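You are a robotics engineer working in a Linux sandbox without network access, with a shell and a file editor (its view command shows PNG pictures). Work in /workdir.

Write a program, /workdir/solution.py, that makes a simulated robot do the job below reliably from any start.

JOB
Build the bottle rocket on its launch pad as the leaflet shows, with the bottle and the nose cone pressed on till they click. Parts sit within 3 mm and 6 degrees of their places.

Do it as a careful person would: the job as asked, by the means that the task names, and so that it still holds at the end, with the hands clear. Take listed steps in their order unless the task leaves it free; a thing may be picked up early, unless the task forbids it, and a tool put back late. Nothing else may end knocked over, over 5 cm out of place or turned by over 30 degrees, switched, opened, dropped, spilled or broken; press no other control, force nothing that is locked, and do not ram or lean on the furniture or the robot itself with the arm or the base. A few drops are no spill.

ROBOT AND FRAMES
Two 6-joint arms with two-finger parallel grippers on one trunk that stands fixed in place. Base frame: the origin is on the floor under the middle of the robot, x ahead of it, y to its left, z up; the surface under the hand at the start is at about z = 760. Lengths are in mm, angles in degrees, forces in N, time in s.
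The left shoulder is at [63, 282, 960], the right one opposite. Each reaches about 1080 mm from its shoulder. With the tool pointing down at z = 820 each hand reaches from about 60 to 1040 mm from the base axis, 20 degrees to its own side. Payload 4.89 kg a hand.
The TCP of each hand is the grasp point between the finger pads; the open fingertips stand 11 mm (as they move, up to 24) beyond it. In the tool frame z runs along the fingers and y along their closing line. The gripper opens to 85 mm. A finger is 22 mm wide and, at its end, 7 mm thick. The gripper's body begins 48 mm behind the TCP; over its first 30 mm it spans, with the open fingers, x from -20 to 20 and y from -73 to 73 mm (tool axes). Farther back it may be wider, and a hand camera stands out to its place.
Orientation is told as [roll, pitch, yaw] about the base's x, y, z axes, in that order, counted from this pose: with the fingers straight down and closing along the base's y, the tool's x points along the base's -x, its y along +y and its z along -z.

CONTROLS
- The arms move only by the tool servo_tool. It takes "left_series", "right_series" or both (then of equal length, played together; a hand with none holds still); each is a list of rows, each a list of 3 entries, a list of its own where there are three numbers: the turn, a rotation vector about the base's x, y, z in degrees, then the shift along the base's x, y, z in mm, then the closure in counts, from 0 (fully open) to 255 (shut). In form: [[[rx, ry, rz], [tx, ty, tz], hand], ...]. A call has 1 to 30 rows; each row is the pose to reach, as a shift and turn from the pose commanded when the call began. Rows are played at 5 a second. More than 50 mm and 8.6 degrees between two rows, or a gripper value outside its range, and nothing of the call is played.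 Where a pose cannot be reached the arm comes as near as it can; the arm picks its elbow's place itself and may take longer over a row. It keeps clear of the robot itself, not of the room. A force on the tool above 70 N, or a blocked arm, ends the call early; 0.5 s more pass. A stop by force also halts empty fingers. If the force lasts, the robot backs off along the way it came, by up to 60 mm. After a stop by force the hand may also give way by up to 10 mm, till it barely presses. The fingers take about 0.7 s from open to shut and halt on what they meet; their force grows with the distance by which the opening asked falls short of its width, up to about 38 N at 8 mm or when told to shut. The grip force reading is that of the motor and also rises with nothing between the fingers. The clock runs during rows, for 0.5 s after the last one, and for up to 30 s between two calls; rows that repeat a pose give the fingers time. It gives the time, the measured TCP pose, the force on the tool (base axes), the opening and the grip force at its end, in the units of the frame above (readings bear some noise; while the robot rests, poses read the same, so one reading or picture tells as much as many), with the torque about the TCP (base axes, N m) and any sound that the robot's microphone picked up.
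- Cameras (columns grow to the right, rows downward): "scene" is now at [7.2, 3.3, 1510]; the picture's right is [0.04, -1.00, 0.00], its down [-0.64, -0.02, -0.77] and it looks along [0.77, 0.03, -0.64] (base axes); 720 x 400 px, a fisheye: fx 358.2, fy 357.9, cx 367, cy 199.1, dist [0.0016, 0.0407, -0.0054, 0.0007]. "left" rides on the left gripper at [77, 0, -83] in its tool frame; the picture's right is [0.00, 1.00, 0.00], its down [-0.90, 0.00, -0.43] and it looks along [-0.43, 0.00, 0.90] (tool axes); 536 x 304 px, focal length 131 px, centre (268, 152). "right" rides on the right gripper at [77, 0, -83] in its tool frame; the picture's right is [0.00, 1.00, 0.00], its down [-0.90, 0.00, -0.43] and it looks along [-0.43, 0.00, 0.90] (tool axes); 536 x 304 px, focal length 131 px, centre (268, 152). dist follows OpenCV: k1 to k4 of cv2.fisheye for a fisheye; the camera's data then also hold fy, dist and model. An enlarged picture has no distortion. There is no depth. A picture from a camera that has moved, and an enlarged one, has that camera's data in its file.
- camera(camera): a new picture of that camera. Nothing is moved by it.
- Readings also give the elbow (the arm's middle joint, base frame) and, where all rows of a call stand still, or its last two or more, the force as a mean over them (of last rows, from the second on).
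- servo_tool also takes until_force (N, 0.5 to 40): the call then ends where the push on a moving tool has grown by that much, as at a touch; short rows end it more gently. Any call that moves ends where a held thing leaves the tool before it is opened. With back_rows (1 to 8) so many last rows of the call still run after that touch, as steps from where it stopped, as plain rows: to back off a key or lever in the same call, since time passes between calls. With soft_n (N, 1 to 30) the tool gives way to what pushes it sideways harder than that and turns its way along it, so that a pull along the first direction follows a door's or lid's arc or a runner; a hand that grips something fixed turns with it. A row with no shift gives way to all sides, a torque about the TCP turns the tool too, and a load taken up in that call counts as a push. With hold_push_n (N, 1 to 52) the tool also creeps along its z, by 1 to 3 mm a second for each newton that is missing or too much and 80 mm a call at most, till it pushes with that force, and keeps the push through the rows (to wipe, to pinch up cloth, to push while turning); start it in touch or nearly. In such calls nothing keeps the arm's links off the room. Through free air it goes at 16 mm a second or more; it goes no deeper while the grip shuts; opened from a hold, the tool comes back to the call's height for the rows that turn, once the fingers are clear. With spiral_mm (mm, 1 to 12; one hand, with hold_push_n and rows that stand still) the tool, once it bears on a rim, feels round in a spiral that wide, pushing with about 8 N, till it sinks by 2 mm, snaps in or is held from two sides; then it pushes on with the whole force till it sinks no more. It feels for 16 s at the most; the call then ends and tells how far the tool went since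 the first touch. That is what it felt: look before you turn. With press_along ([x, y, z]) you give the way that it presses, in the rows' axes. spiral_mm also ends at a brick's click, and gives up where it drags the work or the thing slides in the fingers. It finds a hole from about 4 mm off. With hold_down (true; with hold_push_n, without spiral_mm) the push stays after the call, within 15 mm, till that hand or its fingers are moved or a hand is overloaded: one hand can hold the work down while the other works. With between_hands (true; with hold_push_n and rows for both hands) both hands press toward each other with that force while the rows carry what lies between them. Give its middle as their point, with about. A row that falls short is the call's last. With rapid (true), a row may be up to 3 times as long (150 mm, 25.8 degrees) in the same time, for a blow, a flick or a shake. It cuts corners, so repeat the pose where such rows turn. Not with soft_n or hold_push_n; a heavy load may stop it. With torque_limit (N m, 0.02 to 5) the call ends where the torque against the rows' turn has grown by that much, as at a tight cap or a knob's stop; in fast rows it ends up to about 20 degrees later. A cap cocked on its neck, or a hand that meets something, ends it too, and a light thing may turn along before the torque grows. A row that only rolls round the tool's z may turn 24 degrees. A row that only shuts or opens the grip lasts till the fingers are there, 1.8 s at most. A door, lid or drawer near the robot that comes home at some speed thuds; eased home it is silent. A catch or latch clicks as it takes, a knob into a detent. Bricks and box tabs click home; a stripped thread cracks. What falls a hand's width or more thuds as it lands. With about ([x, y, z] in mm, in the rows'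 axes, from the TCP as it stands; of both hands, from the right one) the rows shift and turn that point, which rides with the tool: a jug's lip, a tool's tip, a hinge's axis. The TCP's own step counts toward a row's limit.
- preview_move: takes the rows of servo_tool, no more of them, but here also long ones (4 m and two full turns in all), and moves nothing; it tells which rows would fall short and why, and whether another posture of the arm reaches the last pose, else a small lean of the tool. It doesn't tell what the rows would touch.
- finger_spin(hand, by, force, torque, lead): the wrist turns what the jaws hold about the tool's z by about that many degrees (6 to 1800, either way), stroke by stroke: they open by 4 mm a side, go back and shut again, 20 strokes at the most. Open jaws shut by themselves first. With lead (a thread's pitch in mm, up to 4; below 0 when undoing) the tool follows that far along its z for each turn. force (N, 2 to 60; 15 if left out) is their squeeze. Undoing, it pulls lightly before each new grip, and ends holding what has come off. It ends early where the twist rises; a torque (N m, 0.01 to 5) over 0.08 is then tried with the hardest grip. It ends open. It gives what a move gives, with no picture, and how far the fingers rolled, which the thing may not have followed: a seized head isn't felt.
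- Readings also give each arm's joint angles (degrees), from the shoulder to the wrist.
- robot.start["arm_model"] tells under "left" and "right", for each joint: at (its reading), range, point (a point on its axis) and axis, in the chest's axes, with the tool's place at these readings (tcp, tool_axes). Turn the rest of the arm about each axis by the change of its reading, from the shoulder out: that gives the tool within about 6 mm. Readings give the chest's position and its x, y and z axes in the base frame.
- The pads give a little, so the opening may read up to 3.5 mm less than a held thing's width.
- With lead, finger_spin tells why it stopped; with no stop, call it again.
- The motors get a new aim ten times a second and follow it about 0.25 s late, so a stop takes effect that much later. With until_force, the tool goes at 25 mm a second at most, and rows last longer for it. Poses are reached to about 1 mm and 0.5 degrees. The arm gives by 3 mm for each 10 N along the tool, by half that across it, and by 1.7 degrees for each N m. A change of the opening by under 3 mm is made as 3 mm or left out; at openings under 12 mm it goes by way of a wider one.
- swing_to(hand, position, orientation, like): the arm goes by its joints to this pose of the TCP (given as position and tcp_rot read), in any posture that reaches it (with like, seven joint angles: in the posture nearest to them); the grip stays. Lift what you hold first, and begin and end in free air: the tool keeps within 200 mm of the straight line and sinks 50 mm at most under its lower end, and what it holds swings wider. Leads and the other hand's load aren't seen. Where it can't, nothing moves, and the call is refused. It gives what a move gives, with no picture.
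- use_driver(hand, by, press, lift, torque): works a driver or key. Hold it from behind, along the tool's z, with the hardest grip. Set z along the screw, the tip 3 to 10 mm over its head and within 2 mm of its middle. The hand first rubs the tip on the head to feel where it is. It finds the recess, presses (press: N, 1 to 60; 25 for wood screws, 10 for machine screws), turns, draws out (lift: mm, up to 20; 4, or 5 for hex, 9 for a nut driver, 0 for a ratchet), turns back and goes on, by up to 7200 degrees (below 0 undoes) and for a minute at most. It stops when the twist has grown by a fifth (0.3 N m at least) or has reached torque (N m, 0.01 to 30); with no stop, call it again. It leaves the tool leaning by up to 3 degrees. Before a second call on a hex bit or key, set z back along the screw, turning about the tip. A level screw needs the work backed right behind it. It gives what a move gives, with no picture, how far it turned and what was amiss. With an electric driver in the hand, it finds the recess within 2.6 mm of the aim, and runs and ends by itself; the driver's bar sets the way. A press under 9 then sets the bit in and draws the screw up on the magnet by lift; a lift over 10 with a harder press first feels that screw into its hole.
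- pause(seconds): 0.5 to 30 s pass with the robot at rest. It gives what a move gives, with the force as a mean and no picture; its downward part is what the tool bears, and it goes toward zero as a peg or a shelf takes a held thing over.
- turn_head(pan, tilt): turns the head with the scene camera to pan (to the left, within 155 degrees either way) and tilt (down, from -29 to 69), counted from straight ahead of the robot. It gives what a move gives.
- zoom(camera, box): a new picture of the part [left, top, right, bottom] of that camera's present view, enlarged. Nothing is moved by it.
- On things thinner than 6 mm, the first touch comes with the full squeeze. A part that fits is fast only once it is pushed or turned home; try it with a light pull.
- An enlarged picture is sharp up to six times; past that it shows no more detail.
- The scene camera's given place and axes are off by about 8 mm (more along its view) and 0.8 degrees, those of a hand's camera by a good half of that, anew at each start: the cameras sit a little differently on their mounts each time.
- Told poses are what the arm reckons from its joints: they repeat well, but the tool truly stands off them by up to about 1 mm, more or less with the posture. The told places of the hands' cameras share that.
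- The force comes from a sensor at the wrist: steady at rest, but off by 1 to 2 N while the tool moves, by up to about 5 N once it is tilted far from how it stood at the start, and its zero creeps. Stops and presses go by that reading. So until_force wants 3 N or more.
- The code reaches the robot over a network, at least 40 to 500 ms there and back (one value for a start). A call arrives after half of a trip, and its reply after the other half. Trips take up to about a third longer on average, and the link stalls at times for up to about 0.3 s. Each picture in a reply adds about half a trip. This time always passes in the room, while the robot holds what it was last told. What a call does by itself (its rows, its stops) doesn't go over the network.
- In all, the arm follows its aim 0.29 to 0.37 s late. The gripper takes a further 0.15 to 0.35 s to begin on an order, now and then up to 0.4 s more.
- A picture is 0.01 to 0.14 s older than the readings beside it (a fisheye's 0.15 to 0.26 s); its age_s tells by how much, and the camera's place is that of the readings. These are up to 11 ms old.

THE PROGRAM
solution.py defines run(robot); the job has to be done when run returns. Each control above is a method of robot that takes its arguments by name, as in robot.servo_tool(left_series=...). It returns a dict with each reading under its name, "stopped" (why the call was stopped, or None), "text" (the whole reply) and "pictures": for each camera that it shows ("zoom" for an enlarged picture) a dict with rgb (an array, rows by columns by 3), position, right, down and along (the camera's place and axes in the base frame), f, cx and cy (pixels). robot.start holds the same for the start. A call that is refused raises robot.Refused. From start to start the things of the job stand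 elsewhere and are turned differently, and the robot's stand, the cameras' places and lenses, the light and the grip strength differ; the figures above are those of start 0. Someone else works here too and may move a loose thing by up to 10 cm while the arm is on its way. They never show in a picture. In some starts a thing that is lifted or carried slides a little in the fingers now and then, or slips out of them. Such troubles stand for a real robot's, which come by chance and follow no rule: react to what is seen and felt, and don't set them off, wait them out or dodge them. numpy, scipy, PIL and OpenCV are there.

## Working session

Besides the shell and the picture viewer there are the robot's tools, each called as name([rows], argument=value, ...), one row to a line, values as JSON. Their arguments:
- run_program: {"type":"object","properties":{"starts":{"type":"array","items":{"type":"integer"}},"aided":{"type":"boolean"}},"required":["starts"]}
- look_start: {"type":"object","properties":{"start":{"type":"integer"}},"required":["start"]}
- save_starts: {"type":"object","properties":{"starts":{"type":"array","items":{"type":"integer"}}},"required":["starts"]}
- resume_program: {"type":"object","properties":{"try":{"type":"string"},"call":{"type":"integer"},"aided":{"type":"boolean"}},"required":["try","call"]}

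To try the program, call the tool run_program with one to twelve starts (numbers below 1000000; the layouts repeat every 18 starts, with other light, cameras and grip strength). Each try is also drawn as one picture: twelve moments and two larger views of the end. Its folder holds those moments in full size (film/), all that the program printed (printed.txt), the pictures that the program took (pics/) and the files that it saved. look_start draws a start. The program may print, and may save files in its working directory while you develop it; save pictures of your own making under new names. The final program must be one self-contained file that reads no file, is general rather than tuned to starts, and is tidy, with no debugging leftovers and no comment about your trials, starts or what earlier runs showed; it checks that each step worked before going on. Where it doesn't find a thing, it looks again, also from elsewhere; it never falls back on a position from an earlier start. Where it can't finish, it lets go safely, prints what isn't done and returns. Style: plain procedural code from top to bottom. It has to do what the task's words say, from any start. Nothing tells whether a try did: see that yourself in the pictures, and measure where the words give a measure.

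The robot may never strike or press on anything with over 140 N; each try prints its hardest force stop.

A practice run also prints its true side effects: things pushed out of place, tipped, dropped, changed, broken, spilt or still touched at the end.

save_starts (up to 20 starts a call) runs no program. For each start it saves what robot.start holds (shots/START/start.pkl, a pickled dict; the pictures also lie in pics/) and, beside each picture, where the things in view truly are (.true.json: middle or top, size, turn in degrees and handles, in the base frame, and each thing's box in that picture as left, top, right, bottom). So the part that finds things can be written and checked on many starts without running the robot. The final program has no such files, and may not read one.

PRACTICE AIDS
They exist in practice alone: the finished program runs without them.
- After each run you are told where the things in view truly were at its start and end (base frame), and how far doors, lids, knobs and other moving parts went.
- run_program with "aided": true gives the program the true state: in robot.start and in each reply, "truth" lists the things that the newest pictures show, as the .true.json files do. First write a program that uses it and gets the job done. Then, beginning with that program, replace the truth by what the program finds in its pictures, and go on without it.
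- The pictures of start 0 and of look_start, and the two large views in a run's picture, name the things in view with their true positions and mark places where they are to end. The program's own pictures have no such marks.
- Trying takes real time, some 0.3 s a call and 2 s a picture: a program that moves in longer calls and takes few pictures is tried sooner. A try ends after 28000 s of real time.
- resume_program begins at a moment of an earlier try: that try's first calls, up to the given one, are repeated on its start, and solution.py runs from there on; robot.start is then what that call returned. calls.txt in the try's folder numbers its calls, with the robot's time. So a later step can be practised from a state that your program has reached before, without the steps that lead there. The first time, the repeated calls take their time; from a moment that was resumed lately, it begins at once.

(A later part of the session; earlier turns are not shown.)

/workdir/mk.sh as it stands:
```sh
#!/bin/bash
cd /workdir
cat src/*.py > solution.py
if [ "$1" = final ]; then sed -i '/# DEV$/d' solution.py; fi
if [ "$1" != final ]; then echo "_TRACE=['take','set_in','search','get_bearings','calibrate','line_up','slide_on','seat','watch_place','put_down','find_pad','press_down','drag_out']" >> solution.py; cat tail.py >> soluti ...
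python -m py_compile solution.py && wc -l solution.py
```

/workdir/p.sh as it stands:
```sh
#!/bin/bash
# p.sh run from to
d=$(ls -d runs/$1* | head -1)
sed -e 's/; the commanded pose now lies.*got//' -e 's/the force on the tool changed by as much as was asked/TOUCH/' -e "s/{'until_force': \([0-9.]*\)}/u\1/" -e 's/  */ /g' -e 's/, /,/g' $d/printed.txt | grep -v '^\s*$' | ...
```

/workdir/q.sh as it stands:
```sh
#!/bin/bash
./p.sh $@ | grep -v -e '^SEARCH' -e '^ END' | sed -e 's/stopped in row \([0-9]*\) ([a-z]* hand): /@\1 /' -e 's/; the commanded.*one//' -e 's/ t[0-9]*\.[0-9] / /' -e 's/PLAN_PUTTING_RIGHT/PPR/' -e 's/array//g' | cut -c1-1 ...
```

run_program(starts=[6,1,4,9,13,16], aided=true)

```text
start 6: the program ran to its end; ended at 439 s after 254 calls; force stops 0; side effects: none; picture: runs/034_start6/film.png
truly, at the start (base frame, mm): launch pad middle [867.0, 30.0, 802.0], turned -84.0 degrees; fin collar middle [811.0, 176.0, 791.0], turned 139.0 degrees; rocket fin middle [891.0, 301.0, 800.0], turned 1.0 degrees; rocket fin middle [892.0, 262.0, 800.0], turned 1.0 degrees; rocket fin middle [893.0, 222.0, 800.0], turned 1.0 degrees; rocket fin middle [894.0, 182.0, 800.0], turned 1.0 degrees; rocket bottle middle [830.0, -212.0, 794.0], turned 81.0 degrees; nose cone middle [828.0, -117.0, 805.0], turned -90.0 degrees; glue gun switch middle [865.0, -366.0, 846.0], turned to -12.0 degrees (shut -12.0, open 12.0); hot glue stick middle [865.0, -436.0, 865.0], turned 0.0 degrees; hot glue gun middle [865.0, -396.0, 815.0], turned 90.0 degrees; rocket second parts board middle [860.0, -155.0, 772.0], turned -90.0 degrees; hot glue stick middle [977.0, -395.0, 813.0], turned 61.0 degrees; short bottle sleeve middle [825.0, 455.0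, 804.0], turned -90.0 degrees; rocket first parts board middle [851.0, 240.0, 770.0], turned -89.0 degrees; hot glue stick middle [995.0, -426.0, 813.0], turned 180.0 degrees
truly, at the end (base frame, mm): launch pad middle [867.0, 30.0, 802.0], turned -84.0 degrees; fin collar middle [867.0, 31.0, 812.0], turned 179.0 degrees; rocket fin middle [868.0, 78.0, 824.0], turned 89.0 degrees; rocket fin middle [819.0, 31.0, 824.0], turned 179.0 degrees; rocket fin middle [866.0, -17.0, 824.0], turned -91.0 degrees; rocket fin middle [915.0, 30.0, 824.0], turned -1.0 degrees; rocket bottle middle [867.0, 31.0, 892.0], turned -133.0 degrees; nose cone middle [867.0, 31.0, 979.0], turned -90.0 degrees; glue gun switch middle [865.0, -366.0, 846.0], turned to -12.0 degrees (shut -12.0, open 12.0); short bottle sleeve middle [825.0, 455.0, 804.0], turned -90.0 degrees; hot glue stick middle [865.0, -436.0, 865.0], turned 0.0 degrees; hot glue gun middle [865.0, -396.0, 815.0], turned 90.0 degrees; rocket first parts board middle [851.0, 240.0, 770.0], turned -89.0 degrees; tall bottle sleeve middle [825.0, 585.0, 817.0], turned -90.0 degrees; rocket second parts board middle [860.0, -155.0, 772.0], turned -90.0 degrees
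truly, parts that move: glue gun switch turns from -12 (shut) to 12 (open) degrees: -12 at the start, -12 to -12 on the way, -12 at the end; glue gun trigger slides from 0 (shut) to 10 (open) mm: -0 at the start, -0 to -0 on the way, -0 at the end
                                                                                                                                                                                                                                                                                                                                                                                                                                                                                                                                                                                                                                                                                                                                                                                                                                                                                                                                                                                                                                                                                                                                                                                                                                                                                                                                                                                                                                                                                                                                                                                                                                                                                                                                                                                                                                                                                                                                                                                                                                                                                                                                                                                                                                        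                                                                                                                                                                                                                                                                   END ['cone'] 254 <pad col 32mm 160deg #27> red7#104 yel27#164 bot3#196 snap#214 snap#249

start 1: the program ran to its end; ended at 535 s after 277 calls; force stops 0; side effects: none; picture: runs/034_start1/film.png
truly, at the start (base frame, mm): launch pad middle [853.0, 47.0, 802.0], turned -85.0 degrees; fin collar middle [818.0, 245.0, 791.0], turned -88.0 degrees; rocket fin middle [901.0, 308.0, 800.0], turned 2.0 degrees; rocket fin middle [902.0, 268.0, 800.0], turned 2.0 degrees; rocket fin middle [904.0, 228.0, 800.0], turned 2.0 degrees; rocket fin middle [905.0, 189.0, 800.0], turned 2.0 degrees; rocket bottle middle [859.0, -209.0, 794.0], turned 50.0 degrees; nose cone middle [828.0, -117.0, 805.0], turned -90.0 degrees; glue gun switch middle [865.0, -366.0, 846.0], turned to -12.0 degrees (shut -12.0, open 12.0); rocket second parts board middle [860.0, -155.0, 772.0], turned -90.0 degrees; short bottle sleeve middle [825.0, 455.0, 804.0], turned -90.0 degrees; hot glue stick middle [865.0, -436.0, 865.0], turned 0.0 degrees; hot glue gun middle [865.0, -396.0, 815.0], turned 90.0 degrees; glue gun trigger middle [865.0, -405.0, 804.0], slid to -0.0 (shut 0.0, open 10.0); rocket first parts board middle [861.0, 247.0, 770.0], turned -88.0 degrees; tall bottle sleeve middle [825.0, 585.0, 817.0], turned -90.0 degrees
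truly, at the end (base frame, mm): launch pad middle [853.0, 47.0, 802.0], turned -85.0 degrees; fin collar middle [854.0, 47.0, 812.0], turned -89.0 degrees; rocket fin middle [853.0, 95.0, 824.0], turned 91.0 degrees; rocket fin middle [806.0, 47.0, 824.0], turned -179.0 degrees; rocket fin middle [854.0, 0.0, 824.0], turned -89.0 degrees; rocket fin middle [901.0, 48.0, 824.0], turned 1.0 degrees; rocket bottle middle [854.0, 47.0, 892.0], turned -134.0 degrees; nose cone middle [854.0, 47.0, 979.0], turned -90.0 degrees; glue gun switch middle [865.0, -366.0, 846.0], turned to -12.0 degrees (shut -12.0, open 12.0); short bottle sleeve middle [825.0, 455.0, 804.0], turned -90.0 degrees; hot glue stick middle [865.0, -436.0, 865.0], turned 0.0 degrees; hot glue gun middle [865.0, -396.0, 815.0], turned 90.0 degrees; glue gun trigger middle [865.0, -405.0, 804.0], slid to -0.0 (shut 0.0, open 10.0); rocket first parts board middle [861.0, 246.0, 770.0], turned -88.0 degrees; tall bottle sleeve middle [825.0, 585.0, 817.0], turned -90.0 degrees; rocket second parts board middle [860.0, -155.0, 772.0], turned -90.0 degrees
truly, parts that move: glue gun switch turns from -12 (shut) to 12 (open) degrees: -12 at the start, -12 to -12 on the way, -12 at the end; glue gun trigger slides from 0 (shut) to 10 (open) mm: -0 at the start, -0 to -0 on the way, -0 at the end
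                                                                                                                                                                                                                                                                                                                                                                                                                                                                                                                                                                                                                                                                                                                                                                                                                                                                                                                                                                                                                                                                                                                                                                                                                                                                                                                                                                                                                                                                                                                                                                                                                                                                                                                                                                                                                                                                                                                                                                                                                                                                                                                                                                                                                                                                                                                                                                                                                                                                                                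                    END ['cone'] 277 <pad col 13mm 136deg #28> DROP#124 take!#125 snap#237 snap#272

start 4: the program ran to its end; ended at 432 s after 251 calls; force stops 0; side effects: none; picture: runs/034_start4/film.png
truly, at the start (base frame, mm): launch pad middle [790.0, 39.0, 802.0], turned -78.0 degrees; fin collar middle [765.0, 229.0, 791.0], turned -83.0 degrees; rocket fin middle [842.0, 299.0, 800.0], turned 7.0 degrees; rocket fin middle [847.0, 260.0, 800.0], turned 7.0 degrees; rocket fin middle [851.0, 220.0, 800.0], turned 7.0 degrees; rocket fin middle [856.0, 180.0, 800.0], turned 7.0 degrees; rocket bottle middle [853.0, -205.0, 842.0], turned -86.0 degrees; nose cone middle [781.0, -130.0, 805.0], turned -86.0 degrees; short bottle sleeve middle [775.0, 455.0, 804.0], turned -90.0 degrees; rocket first parts board middle [808.0, 235.0, 770.0], turned -83.0 degrees; rocket second parts board middle [816.0, -165.0, 772.0], turned -86.0 degrees; glue gun switch middle [815.0, -366.0, 846.0], turned to -12.0 degrees (shut -12.0, open 12.0); tall bottle sleeve middle [775.0, 585.0, 817.0], turned -90.0 degrees
truly, at the end (base frame, mm): launch pad middle [790.0, 39.0, 802.0], turned -78.0 degrees; fin collar middle [790.0, 39.0, 812.0], turned -90.0 degrees; rocket fin middle [790.0, 87.0, 824.0], turned 90.0 degrees; rocket fin middle [742.0, 39.0, 824.0], turned -180.0 degrees; rocket fin middle [790.0, -8.0, 824.0], turned -90.0 degrees; rocket fin middle [838.0, 39.0, 824.0], turned 0.0 degrees; rocket bottle middle [790.0, 39.0, 892.0], turned -76.0 degrees; nose cone middle [790.0, 39.0, 979.0], turned -70.0 degrees; glue gun switch middle [815.0, -366.0, 846.0], turned to -12.0 degrees (shut -12.0, open 12.0); hot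 glue stick middle [815.0, -436.0, 865.0], turned 0.0 degrees; short bottle sleeve middle [775.0, 455.0, 804.0], turned -90.0 degrees; hot glue gun middle [815.0, -396.0, 815.0], turned 90.0 degrees; glue gun trigger middle [815.0, -405.0, 804.0], slid to -0.0 (shut 0.0, open 10.0); rocket first parts board middle [808.0, 235.0, 770.0], turned -83.0 degrees; tall bottle sleeve middle [775.0, 585.0, 817.0], turned -90.0 degrees; rocket second parts board middle [816.0, -165.0, 772.0], turned -86.0 degrees
truly, parts that move: glue gun switch turns from -12 (shut) to 12 (open) degrees: -12 at the start, -12 to -12 on the way, -12 at the end; glue gun trigger slides from 0 (shut) to 10 (open) mm: -0 at the start, -0 to -0 on the way, -0 at the end
                                                                                                                                                                                                                                                                                                                                                                                                                                                                                                                                                                                                                                                                                                                                                                                                                                                                                                                                                                                                                                                                                                                                                                                                                                                                                                                                                                                                                                                                                                                                                                                                                                                                                                          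                                                                                                                                                                                                                                                                                                                                                                                                                                                                                                                                                                                                                                                                                                                                                                                                                            END ['cone'] 251 <pad bot 16mm 117deg #181> snap#211 snap#246

start 9: the program ran to its end; ended at 475 s after 249 calls; force stops 0; side effects: none; picture: runs/034_start9/film.png
truly, at the start (base frame, mm): launch pad middle [810.0, 50.0, 802.0], turned -90.0 degrees; fin collar middle [765.0, 187.0, 791.0], turned -59.0 degrees; rocket fin middle [850.0, 329.0, 800.0], turned -1.0 degrees; rocket fin middle [849.0, 289.0, 800.0], turned -1.0 degrees; rocket fin middle [848.0, 249.0, 800.0], turned -1.0 degrees; rocket fin middle [847.0, 209.0, 800.0], turned -1.0 degrees; rocket bottle middle [857.0, -105.0, 794.0], turned -119.0 degrees; nose cone middle [778.0, -117.0, 805.0], turned -90.0 degrees; short bottle sleeve middle [775.0, 455.0, 804.0], turned -90.0 degrees; rocket second parts board middle [810.0, -155.0, 772.0], turned -90.0 degrees; glue gun switch middle [815.0, -366.0, 846.0], turned to -12.0 degrees (shut -12.0, open 12.0); rocket first parts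 board middle [807.0, 270.0, 770.0], turned -91.0 degrees; hot glue stick middle [815.0, -436.0, 865.0], turned 0.0 degrees; tall bottle sleeve middle [775.0, 585.0, 817.0], turned -90.0 degrees; hot glue gun middle [815.0, -396.0, 815.0], turned 90.0 degrees; plain bank tube middle [905.0, 460.0, 810.0], turned -90.0 degrees
truly, at the end (base frame, mm): launch pad middle [810.0, 51.0, 802.0], turned -87.0 degrees; fin collar middle [810.0, 51.0, 812.0], turned -87.0 degrees; rocket fin middle [808.0, 99.0, 824.0], turned 93.0 degrees; rocket fin middle [762.0, 48.0, 824.0], turned -177.0 degrees; rocket fin middle [812.0, 3.0, 824.0], turned -87.0 degrees; rocket fin middle [858.0, 54.0, 824.0], turned 3.0 degrees; rocket bottle middle [810.0, 51.0, 892.0], turned -139.0 degrees; nose cone middle [810.0, 51.0, 979.0], turned -75.0 degrees; glue gun switch middle [815.0, -366.0, 846.0], turned to -12.0 degrees (shut -12.0, open 12.0); hot glue stick middle [815.0, -436.0, 865.0], turned 0.0 degrees; short bottle sleeve middle [775.0, 455.0, 804.0], turned -90.0 degrees; hot glue gun middle [815.0, -396.0, 815.0], turned 90.0 degrees; rocket first parts board middle [807.0, 271.0, 770.0], turned -91.0 degrees; tall bottle sleeve middle [775.0, 585.0, 817.0], turned -90.0 degrees; rocket second parts board middle [810.0, -155.0, 772.0], turned -90.0 degrees
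truly, parts that move: glue gun switch turns from -12 (shut) to 12 (open) degrees: -12 at the start, -12 to -12 on the way, -12 at the end; glue gun trigger slides from 0 (shut) to 10 (open) mm: -0 at the start, -0 to -0 on the way, -0 at the end
                                                                                                                                                                                                                                                                                                                                                                                                                                                                                                                                                                                                                                                                                                                                                                                                                                                                                                                                                                                                                                                                                                                                                                                                                                                                                                                                                                                                                                                                                                                                                                                                                                                                                                                                                                                                                                                                                                                                                                                                                                                                                                                                                                                                                                        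                                                                                                                                                                                                                                                                          END ['cone'] 249 <pad col 32mm 258deg #27> red25#100 spiral#200 snap#209 snap#244

start 13: the program ran to its end; ended at 809 s after 399 calls; force stops 0; side effects: none; picture: runs/034_start13/film.png
truly, at the start (base frame, mm): launch pad middle [757.0, -19.0, 802.0], turned -101.0 degrees; fin collar middle [717.0, 205.0, 791.0], turned -90.0 degrees; rocket fin middle [802.0, 265.0, 800.0], turned 0.0 degrees; rocket fin middle [802.0, 225.0, 800.0], turned 0.0 degrees; rocket fin middle [802.0, 185.0, 800.0], turned 0.0 degrees; rocket fin middle [802.0, 145.0, 800.0], turned 0.0 degrees; rocket bottle middle [835.0, -206.0, 794.0], turned 32.0 degrees; nose cone middle [728.0, -167.0, 805.0], turned -90.0 degrees; short bottle sleeve middle [725.0, 405.0, 804.0], turned -90.0 degrees; rocket second parts board middle [760.0, -205.0, 772.0], turned -90.0 degrees; rocket first parts board middle [760.0, 205.0, 770.0], turned -90.0 degrees; glue gun switch middle [765.0, -416.0, 846.0], turned to -12.0 degrees (shut -12.0, open 12.0); tall bottle sleeve middle [725.0, 535.0, 817.0], turned -90.0 degrees; plain bank tube middle [855.0, 410.0, 810.0], turned -90.0 degrees; hot glue stick middle [765.0, -486.0, 865.0], turned 0.0 degrees; hot glue gun middle [765.0, -446.0, 815.0], turned 90.0 degrees
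truly, at the end (base frame, mm): launch pad middle [757.0, -19.0, 802.0], turned -101.0 degrees; fin collar middle [756.0, -19.0, 812.0], turned -92.0 degrees; rocket fin middle [758.0, 28.0, 824.0], turned 88.0 degrees; rocket fin middle [709.0, -18.0, 824.0], turned 178.0 degrees; rocket fin middle [755.0, -67.0, 824.0], turned -92.0 degrees; rocket fin middle [804.0, -21.0, 824.0], turned -2.0 degrees; rocket bottle middle [756.0, -19.0, 892.0], turned -133.0 degrees; nose cone middle [756.0, -19.0, 979.0], turned -79.0 degrees; short bottle sleeve middle [725.0, 405.0, 804.0], turned -90.0 degrees; glue gun switch middle [765.0, -416.0, 846.0], turned to -12.0 degrees (shut -12.0, open 12.0); hot glue gun middle [765.0, -446.0, 815.0], turned 90.0 degrees; tall bottle sleeve middle [725.0, 535.0, 817.0], turned -90.0 degrees; rocket second parts board middle [760.0, -205.0, 772.0], turned -90.0 degrees; rocket first parts board middle [761.0, 198.0, 770.0], turned -90.0 degrees; plain bank tube middle [855.0, 410.0, 810.0], turned -90.0 degrees; hot glue stick middle [877.0, -445.0, 813.0], turned 61.0 degrees
truly, parts that move: glue gun switch turns from -12 (shut) to 12 (open) degrees: -12 at the start, -12 to -12 on the way, -12 at the end; glue gun trigger slides from 0 (shut) to 10 (open) mm: -0 at the start, -0 to -0 on the way, -0 at the end
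                                                                                                                                                                                                                                                                                                                                                                                                                                                                                                                                                                                                                                                                                                                                                                                                                                                                                                                                                                                                                                                                                                                                                                                                                                                                                                                                                                                                                                                                                                                                                                                                                                                                                                                                                                                                                                                                                                                                                                                                                                                                                                                                                                                                                                                                                                                                                                                                                                                                                           END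 ['cone'] 399 DROP#61 thud#61 DROP#86 DROP#169 <pad bot 61mm 128deg #306> snap#345 take!#354 snap#394

start 16: the program ran to its end; ended at 456 s after 260 calls; force stops 0; side effects: none; picture: runs/034_start16/film.png
truly, at the start (base frame, mm): launch pad middle [746.0, 123.0, 802.0], turned -97.0 degrees; fin collar middle [717.0, 305.0, 791.0], turned -90.0 degrees; rocket fin middle [802.0, 365.0, 800.0], turned 0.0 degrees; rocket fin middle [802.0, 325.0, 800.0], turned 0.0 degrees; rocket fin middle [802.0, 285.0, 800.0], turned 0.0 degrees; rocket fin middle [802.0, 245.0, 800.0], turned 0.0 degrees; rocket bottle middle [798.0, -59.0, 794.0], turned 170.0 degrees; nose cone middle [724.0, -72.0, 805.0], turned -94.0 degrees; short bottle sleeve middle [725.0, 505.0, 804.0], turned -90.0 degrees; tall bottle sleeve middle [725.0, 635.0, 817.0], turned -90.0 degrees; glue gun switch middle [765.0, -316.0, 846.0], turned to -12.0 degrees (shut -12.0, open 12.0); rocket second parts board middle [753.0, -112.0, 772.0], turned -94.0 degrees; plain bank tube middle [855.0, 510.0, 810.0], turned -90.0 degrees; hot glue stick middle [765.0, -386.0, 865.0], turned 0.0 degrees; rocket first parts board middle [760.0, 305.0, 770.0], turned -90.0 degrees; hot glue gun middle [765.0, -346.0, 815.0], turned 90.0 degrees
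truly, at the end (base frame, mm): launch pad middle [746.0, 123.0, 802.0], turned -97.0 degrees; fin collar middle [746.0, 123.0, 812.0], turned -89.0 degrees; rocket fin middle [746.0, 170.0, 824.0], turned 91.0 degrees; rocket fin middle [698.0, 122.0, 824.0], turned -179.0 degrees; rocket fin middle [746.0, 75.0, 824.0], turned -89.0 degrees; rocket fin middle [794.0, 123.0, 824.0], turned 1.0 degrees; rocket bottle middle [746.0, 123.0, 892.0], turned -105.0 degrees; nose cone middle [746.0, 123.0, 979.0], turned -78.0 degrees; glue gun switch middle [765.0, -316.0, 846.0], turned to -12.0 degrees (shut -12.0, open 12.0); hot glue gun middle [765.0, -346.0, 815.0], turned 90.0 degrees; short bottle sleeve middle [725.0, 505.0, 804.0], turned -90.0 degrees; rocket first parts board middle [760.0, 305.0, 770.0], turned -90.0 degrees; rocket second parts board middle [753.0, -112.0, 772.0], turned -94.0 degrees; hot glue stick middle [877.0, -345.0, 813.0], turned 61.0 degrees; tall bottle sleeve middle [725.0, 635.0, 817.0], turned -90.0 degrees; hot plate switch middle [669.0, -653.0, 782.0], turned to -12.0 degrees (shut -12.0, open 12.0)
truly, parts that move: glue gun switch turns from -12 (shut) to 12 (open) degrees: -12 at the start, -12 to -12 on the way, -12 at the end; glue gun trigger slides from 0 (shut) to 10 (open) mm: -0 at the start, -0 to -0 on the way, -0 at the end; hot plate switch turns from -12 (shut) to 12 (open) degrees: -12 at the start, -12 to -12 on the way, -12 at the end
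                                                                                                                                                                                                                                                                                                                                                                                                                                                                                                                                                                                                                                                                                                                                                                                                                                                                                                                                                                                                                                                                                                                                                                                                                                                                                                                                                                                                                                                                                                                                                                                                                                                                                                                                                                                                                                                                                                                                                                                                                                                                                                                                                                                                                                                                                                                                                                                                                                                                                                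              END ['cone'] 260 <pad col 41mm 114deg #27> col3#42 red5#75 bot8#197 snap#220 snap#255
```

View /workdir/runs/034_start4/film.png

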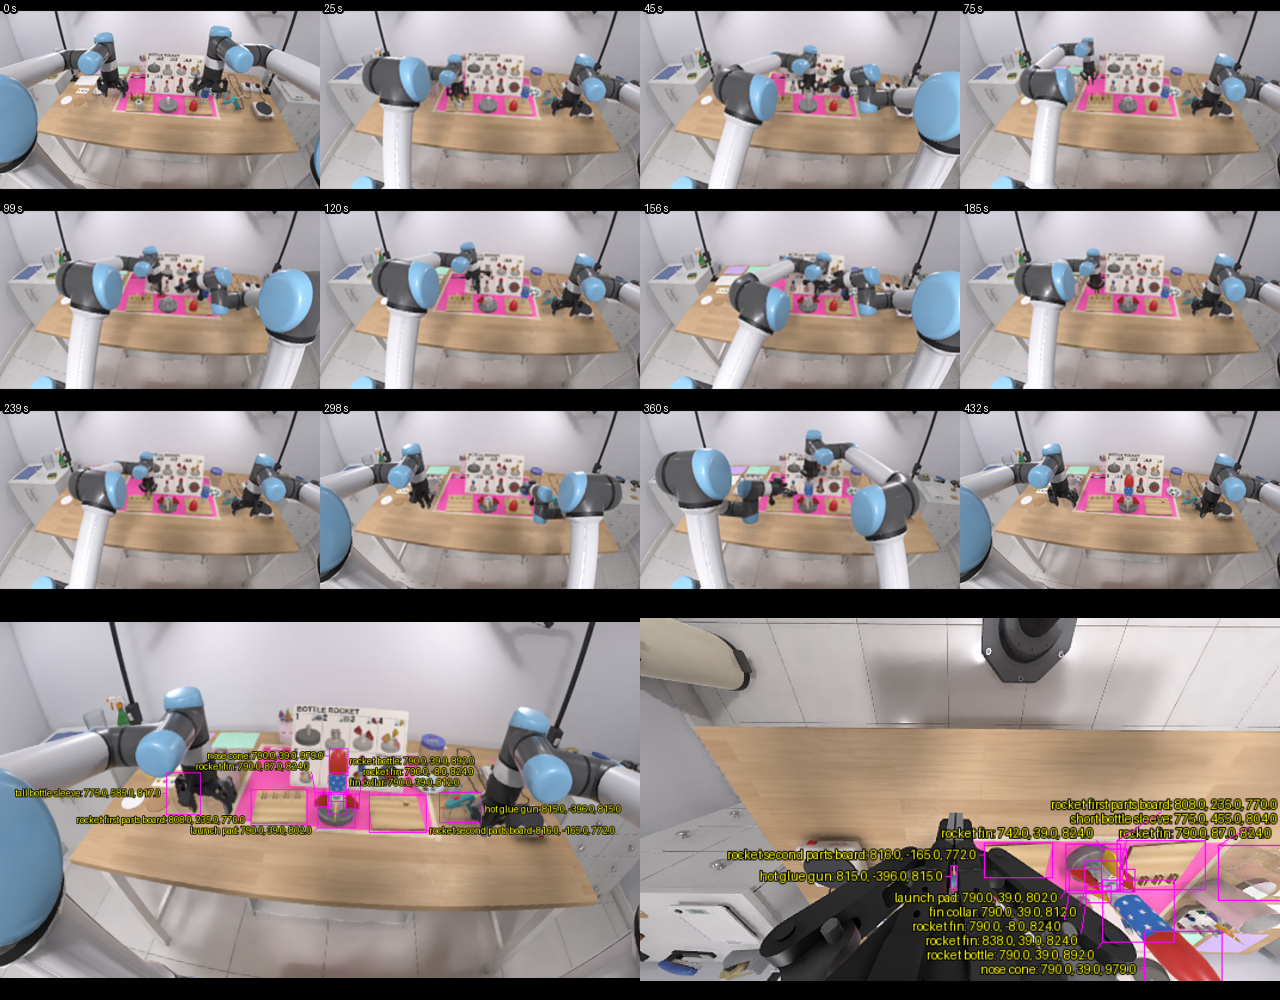

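```bash
cd /workdir; ./q.sh 034_start9 190 215; ls runs/034_start4/film; ls shots/4 shots/4/pics
```

```text
 see#190 collar [811.3 49.3 790. -0.3 0.2] moved[0.4 1.1 0.3] share 0.55 err[ 1.3 -0.7 0.5 -0.3] tilt0
 see#190 collar [811.3 49.3 790. -0.3 0.2] moved[-0. -0. 0.] share 0.55 err[ 1.2 -0.7 0.5 -0.3] tilt0
 see#191 collar [810.5 48.8 790.4 -0.3 0.2] moved[-0.7 -0.6 0.4] share 0.66 err[ 0.5 -1.2 0.9 -0.3] tilt0
 held#192 bottle [809.5 49.6 885.1 9.7 0.4] moved[-0.7 0.1 -0.3] share 0.48 err[-0.1 -1.1 0.6 0. ] tilt0
 #193 r n8 u5 p[802.5,47.0,942.2] r[-0.9,-78.2,20.5] F[0.8,3.2,-0.2] w49.3/13 
 see#194 collar [811. 49.5 790.2 0.7 0.3] moved[-0.3 0.2 0.2] share 0.42 err[ 0.9 -0.5 0.7 0.7] tilt0
 see#194 collar [811. 49.5 790.2 0.7 0.3] moved[-0. -0. 0.] share 0.42 err[ 0.9 -0.5 0.7 0.7] tilt0
 see#195 collar [810.6 48.9 790.1 0.7 0.3] moved[-0.4 -0.6 -0.1] share 0.60 err[ 0.5 -1.1 0.6 0.7] tilt0
 held#196 bottle [811. 50.1 852.3 9.7 0.1] moved[0.7 0.3 0.3] share 0.58 err[ 0. -0.7 -0.2 0. ] tilt0
 #197 r n26 u5 p[802.3,46.4,933.3] r[-1.4,-78.6,21.6] F[0.3,3.3,-0.5] w49.3/13 @11 TOUCH 
 see#198 collar [810.7 48.9 790.1 0.7 0.3] moved[-0.3 -0.6 -0.1] share 0.57 err[ 0.6 -1.1 0.6 0.7] tilt0
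 held#199 bottle [811.2 49.3 843.3 10.2 0.5] moved[-0.4 -0.3 -0.2] share 0.59 err[ 0.7 -0.3 -0.2 0. ] tilt1
 #200 r n3 {'hold_push_n': 8,'spiral_mm': 4,'press_along': [0,0,-1]} p[801.8,48.0,904.3] r[-0.2,-78.9,20.7] F[0.0,3.7,5.9] w49.7/13 {'the right tool went since the first 
 #201 r n12 u6.0 p[801.4,47.5,904.2] r[-0.9,-79.3,21.3] F[0.7,3.0,1.5] w49.7/13 @6 TOUCH 
 #202 r n5 p[801.3,47.6,903.2] r[-0.2,-78.9,20.6] F[0.8,3.2,-0.7] w71.0/0 
 #203 r n9 p[737.5,23.4,916.7] r[-0.2,-78.9,20.6] F[1.0,3.1,-0.5] w71.0/0 
SITS bottle [-1. 0.9 -0.3] [ 0.2 0.3 -0. ] 0.78
 #206 r n5 p[737.6,23.4,916.6] r[-1.0,-78.8,21.4] F[1.0,2.7,-0.3] w0.0/26 
 #207 r n14 p[808.3,49.7,1022.1] r[-0.1,-20.2,20.1] F[-0.5,0.9,0.2] w0.0/26 
 #208 r n22 u4 p[808.1,49.2,992.8] r[0.0,-19.8,20.0] F[-0.3,0.9,1.0] w0.0/22 @19 TOUCH 
 #209 r n29 u21 p[807.9,49.2,991.6] r[0.0,-20.5,20.0] F[-0.2,0.7,2.2] w0.0/22 @21 TOUCH {'heard': 'snap'}
 #210 r n5 p[808.3,49.6,1021.0] r[-0.2,-19.4,20.1] F[-0.4,0.8,-0.2] w0.0/26 
SITS bottle [-1.4 1.1 -1.2] [-0. 0.7 0. ] 0.74
SEAT bottle -> True
 #213 l n11 p[519.9,329.8,1000.0] r[-0.2,0.2,-0.1] F[0.2,0.0,-0.2] w85.0/0 
PLAN_STEP right cone -> (([ 0.,0.,28.]),25)
 #214 r n5 p[808.2,49.6,1021.0] r[-0.2,-19.4,20.1] F[-0.4,0.9,-0.3] w75.2/0 
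 #215 r n11 p[736.1,-128.2,892.9] r[0.2,-24.9,14.8] F[0.3,0.9,0.0] w75.2/0 
00_0s.png
01_25s.png
02_45s.png
03_75s.png
04_99s.png
05_120s.png
06_156s.png
07_185s.png
08_239s.png
09_298s.png
10_360s.png
11_432s.png
shots/4:
pics
start.pkl

shots/4/pics:
000_left.json
000_left.png
000_left.true.json
000_right.json
000_right.png
000_right.true.json
000_scene.json
000_scene.png
000_scene.true.json
```

```bash
cd /workdir; ./mk.sh final; grep -n -i "DEV\|report\|truth\|_TRACE\|open(" solution.py; grep -n "print(" solution.py; python -m pyflakes solution.py 2>&1 | head; awk 'length>120' solution.py; rm -rf src_v4; cp -r src src_v4; cp solution.py solution_v4.py
```

```text
1587 solution.py
1044:            print(f"The {hand} camera could not be calibrated.")
1246:            print(f"The {HELD.pop(hand)[0]} has slipped out of the fingers.")
1580:            print("The mat, the leaflet or the launch pad was not found.")
1582:        print("A call was refused:", refusal)
1587:    print("Not done: " + ", ".join(undone) if undone else "The rocket is built.")
python3.13: No module named pyflakes
    least, most = {"collar": (1200, 7000), "fin": (120, 6000), "cone": (1500, 15000), "bottle": (500, 15000)}[kind_of(name)]
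```

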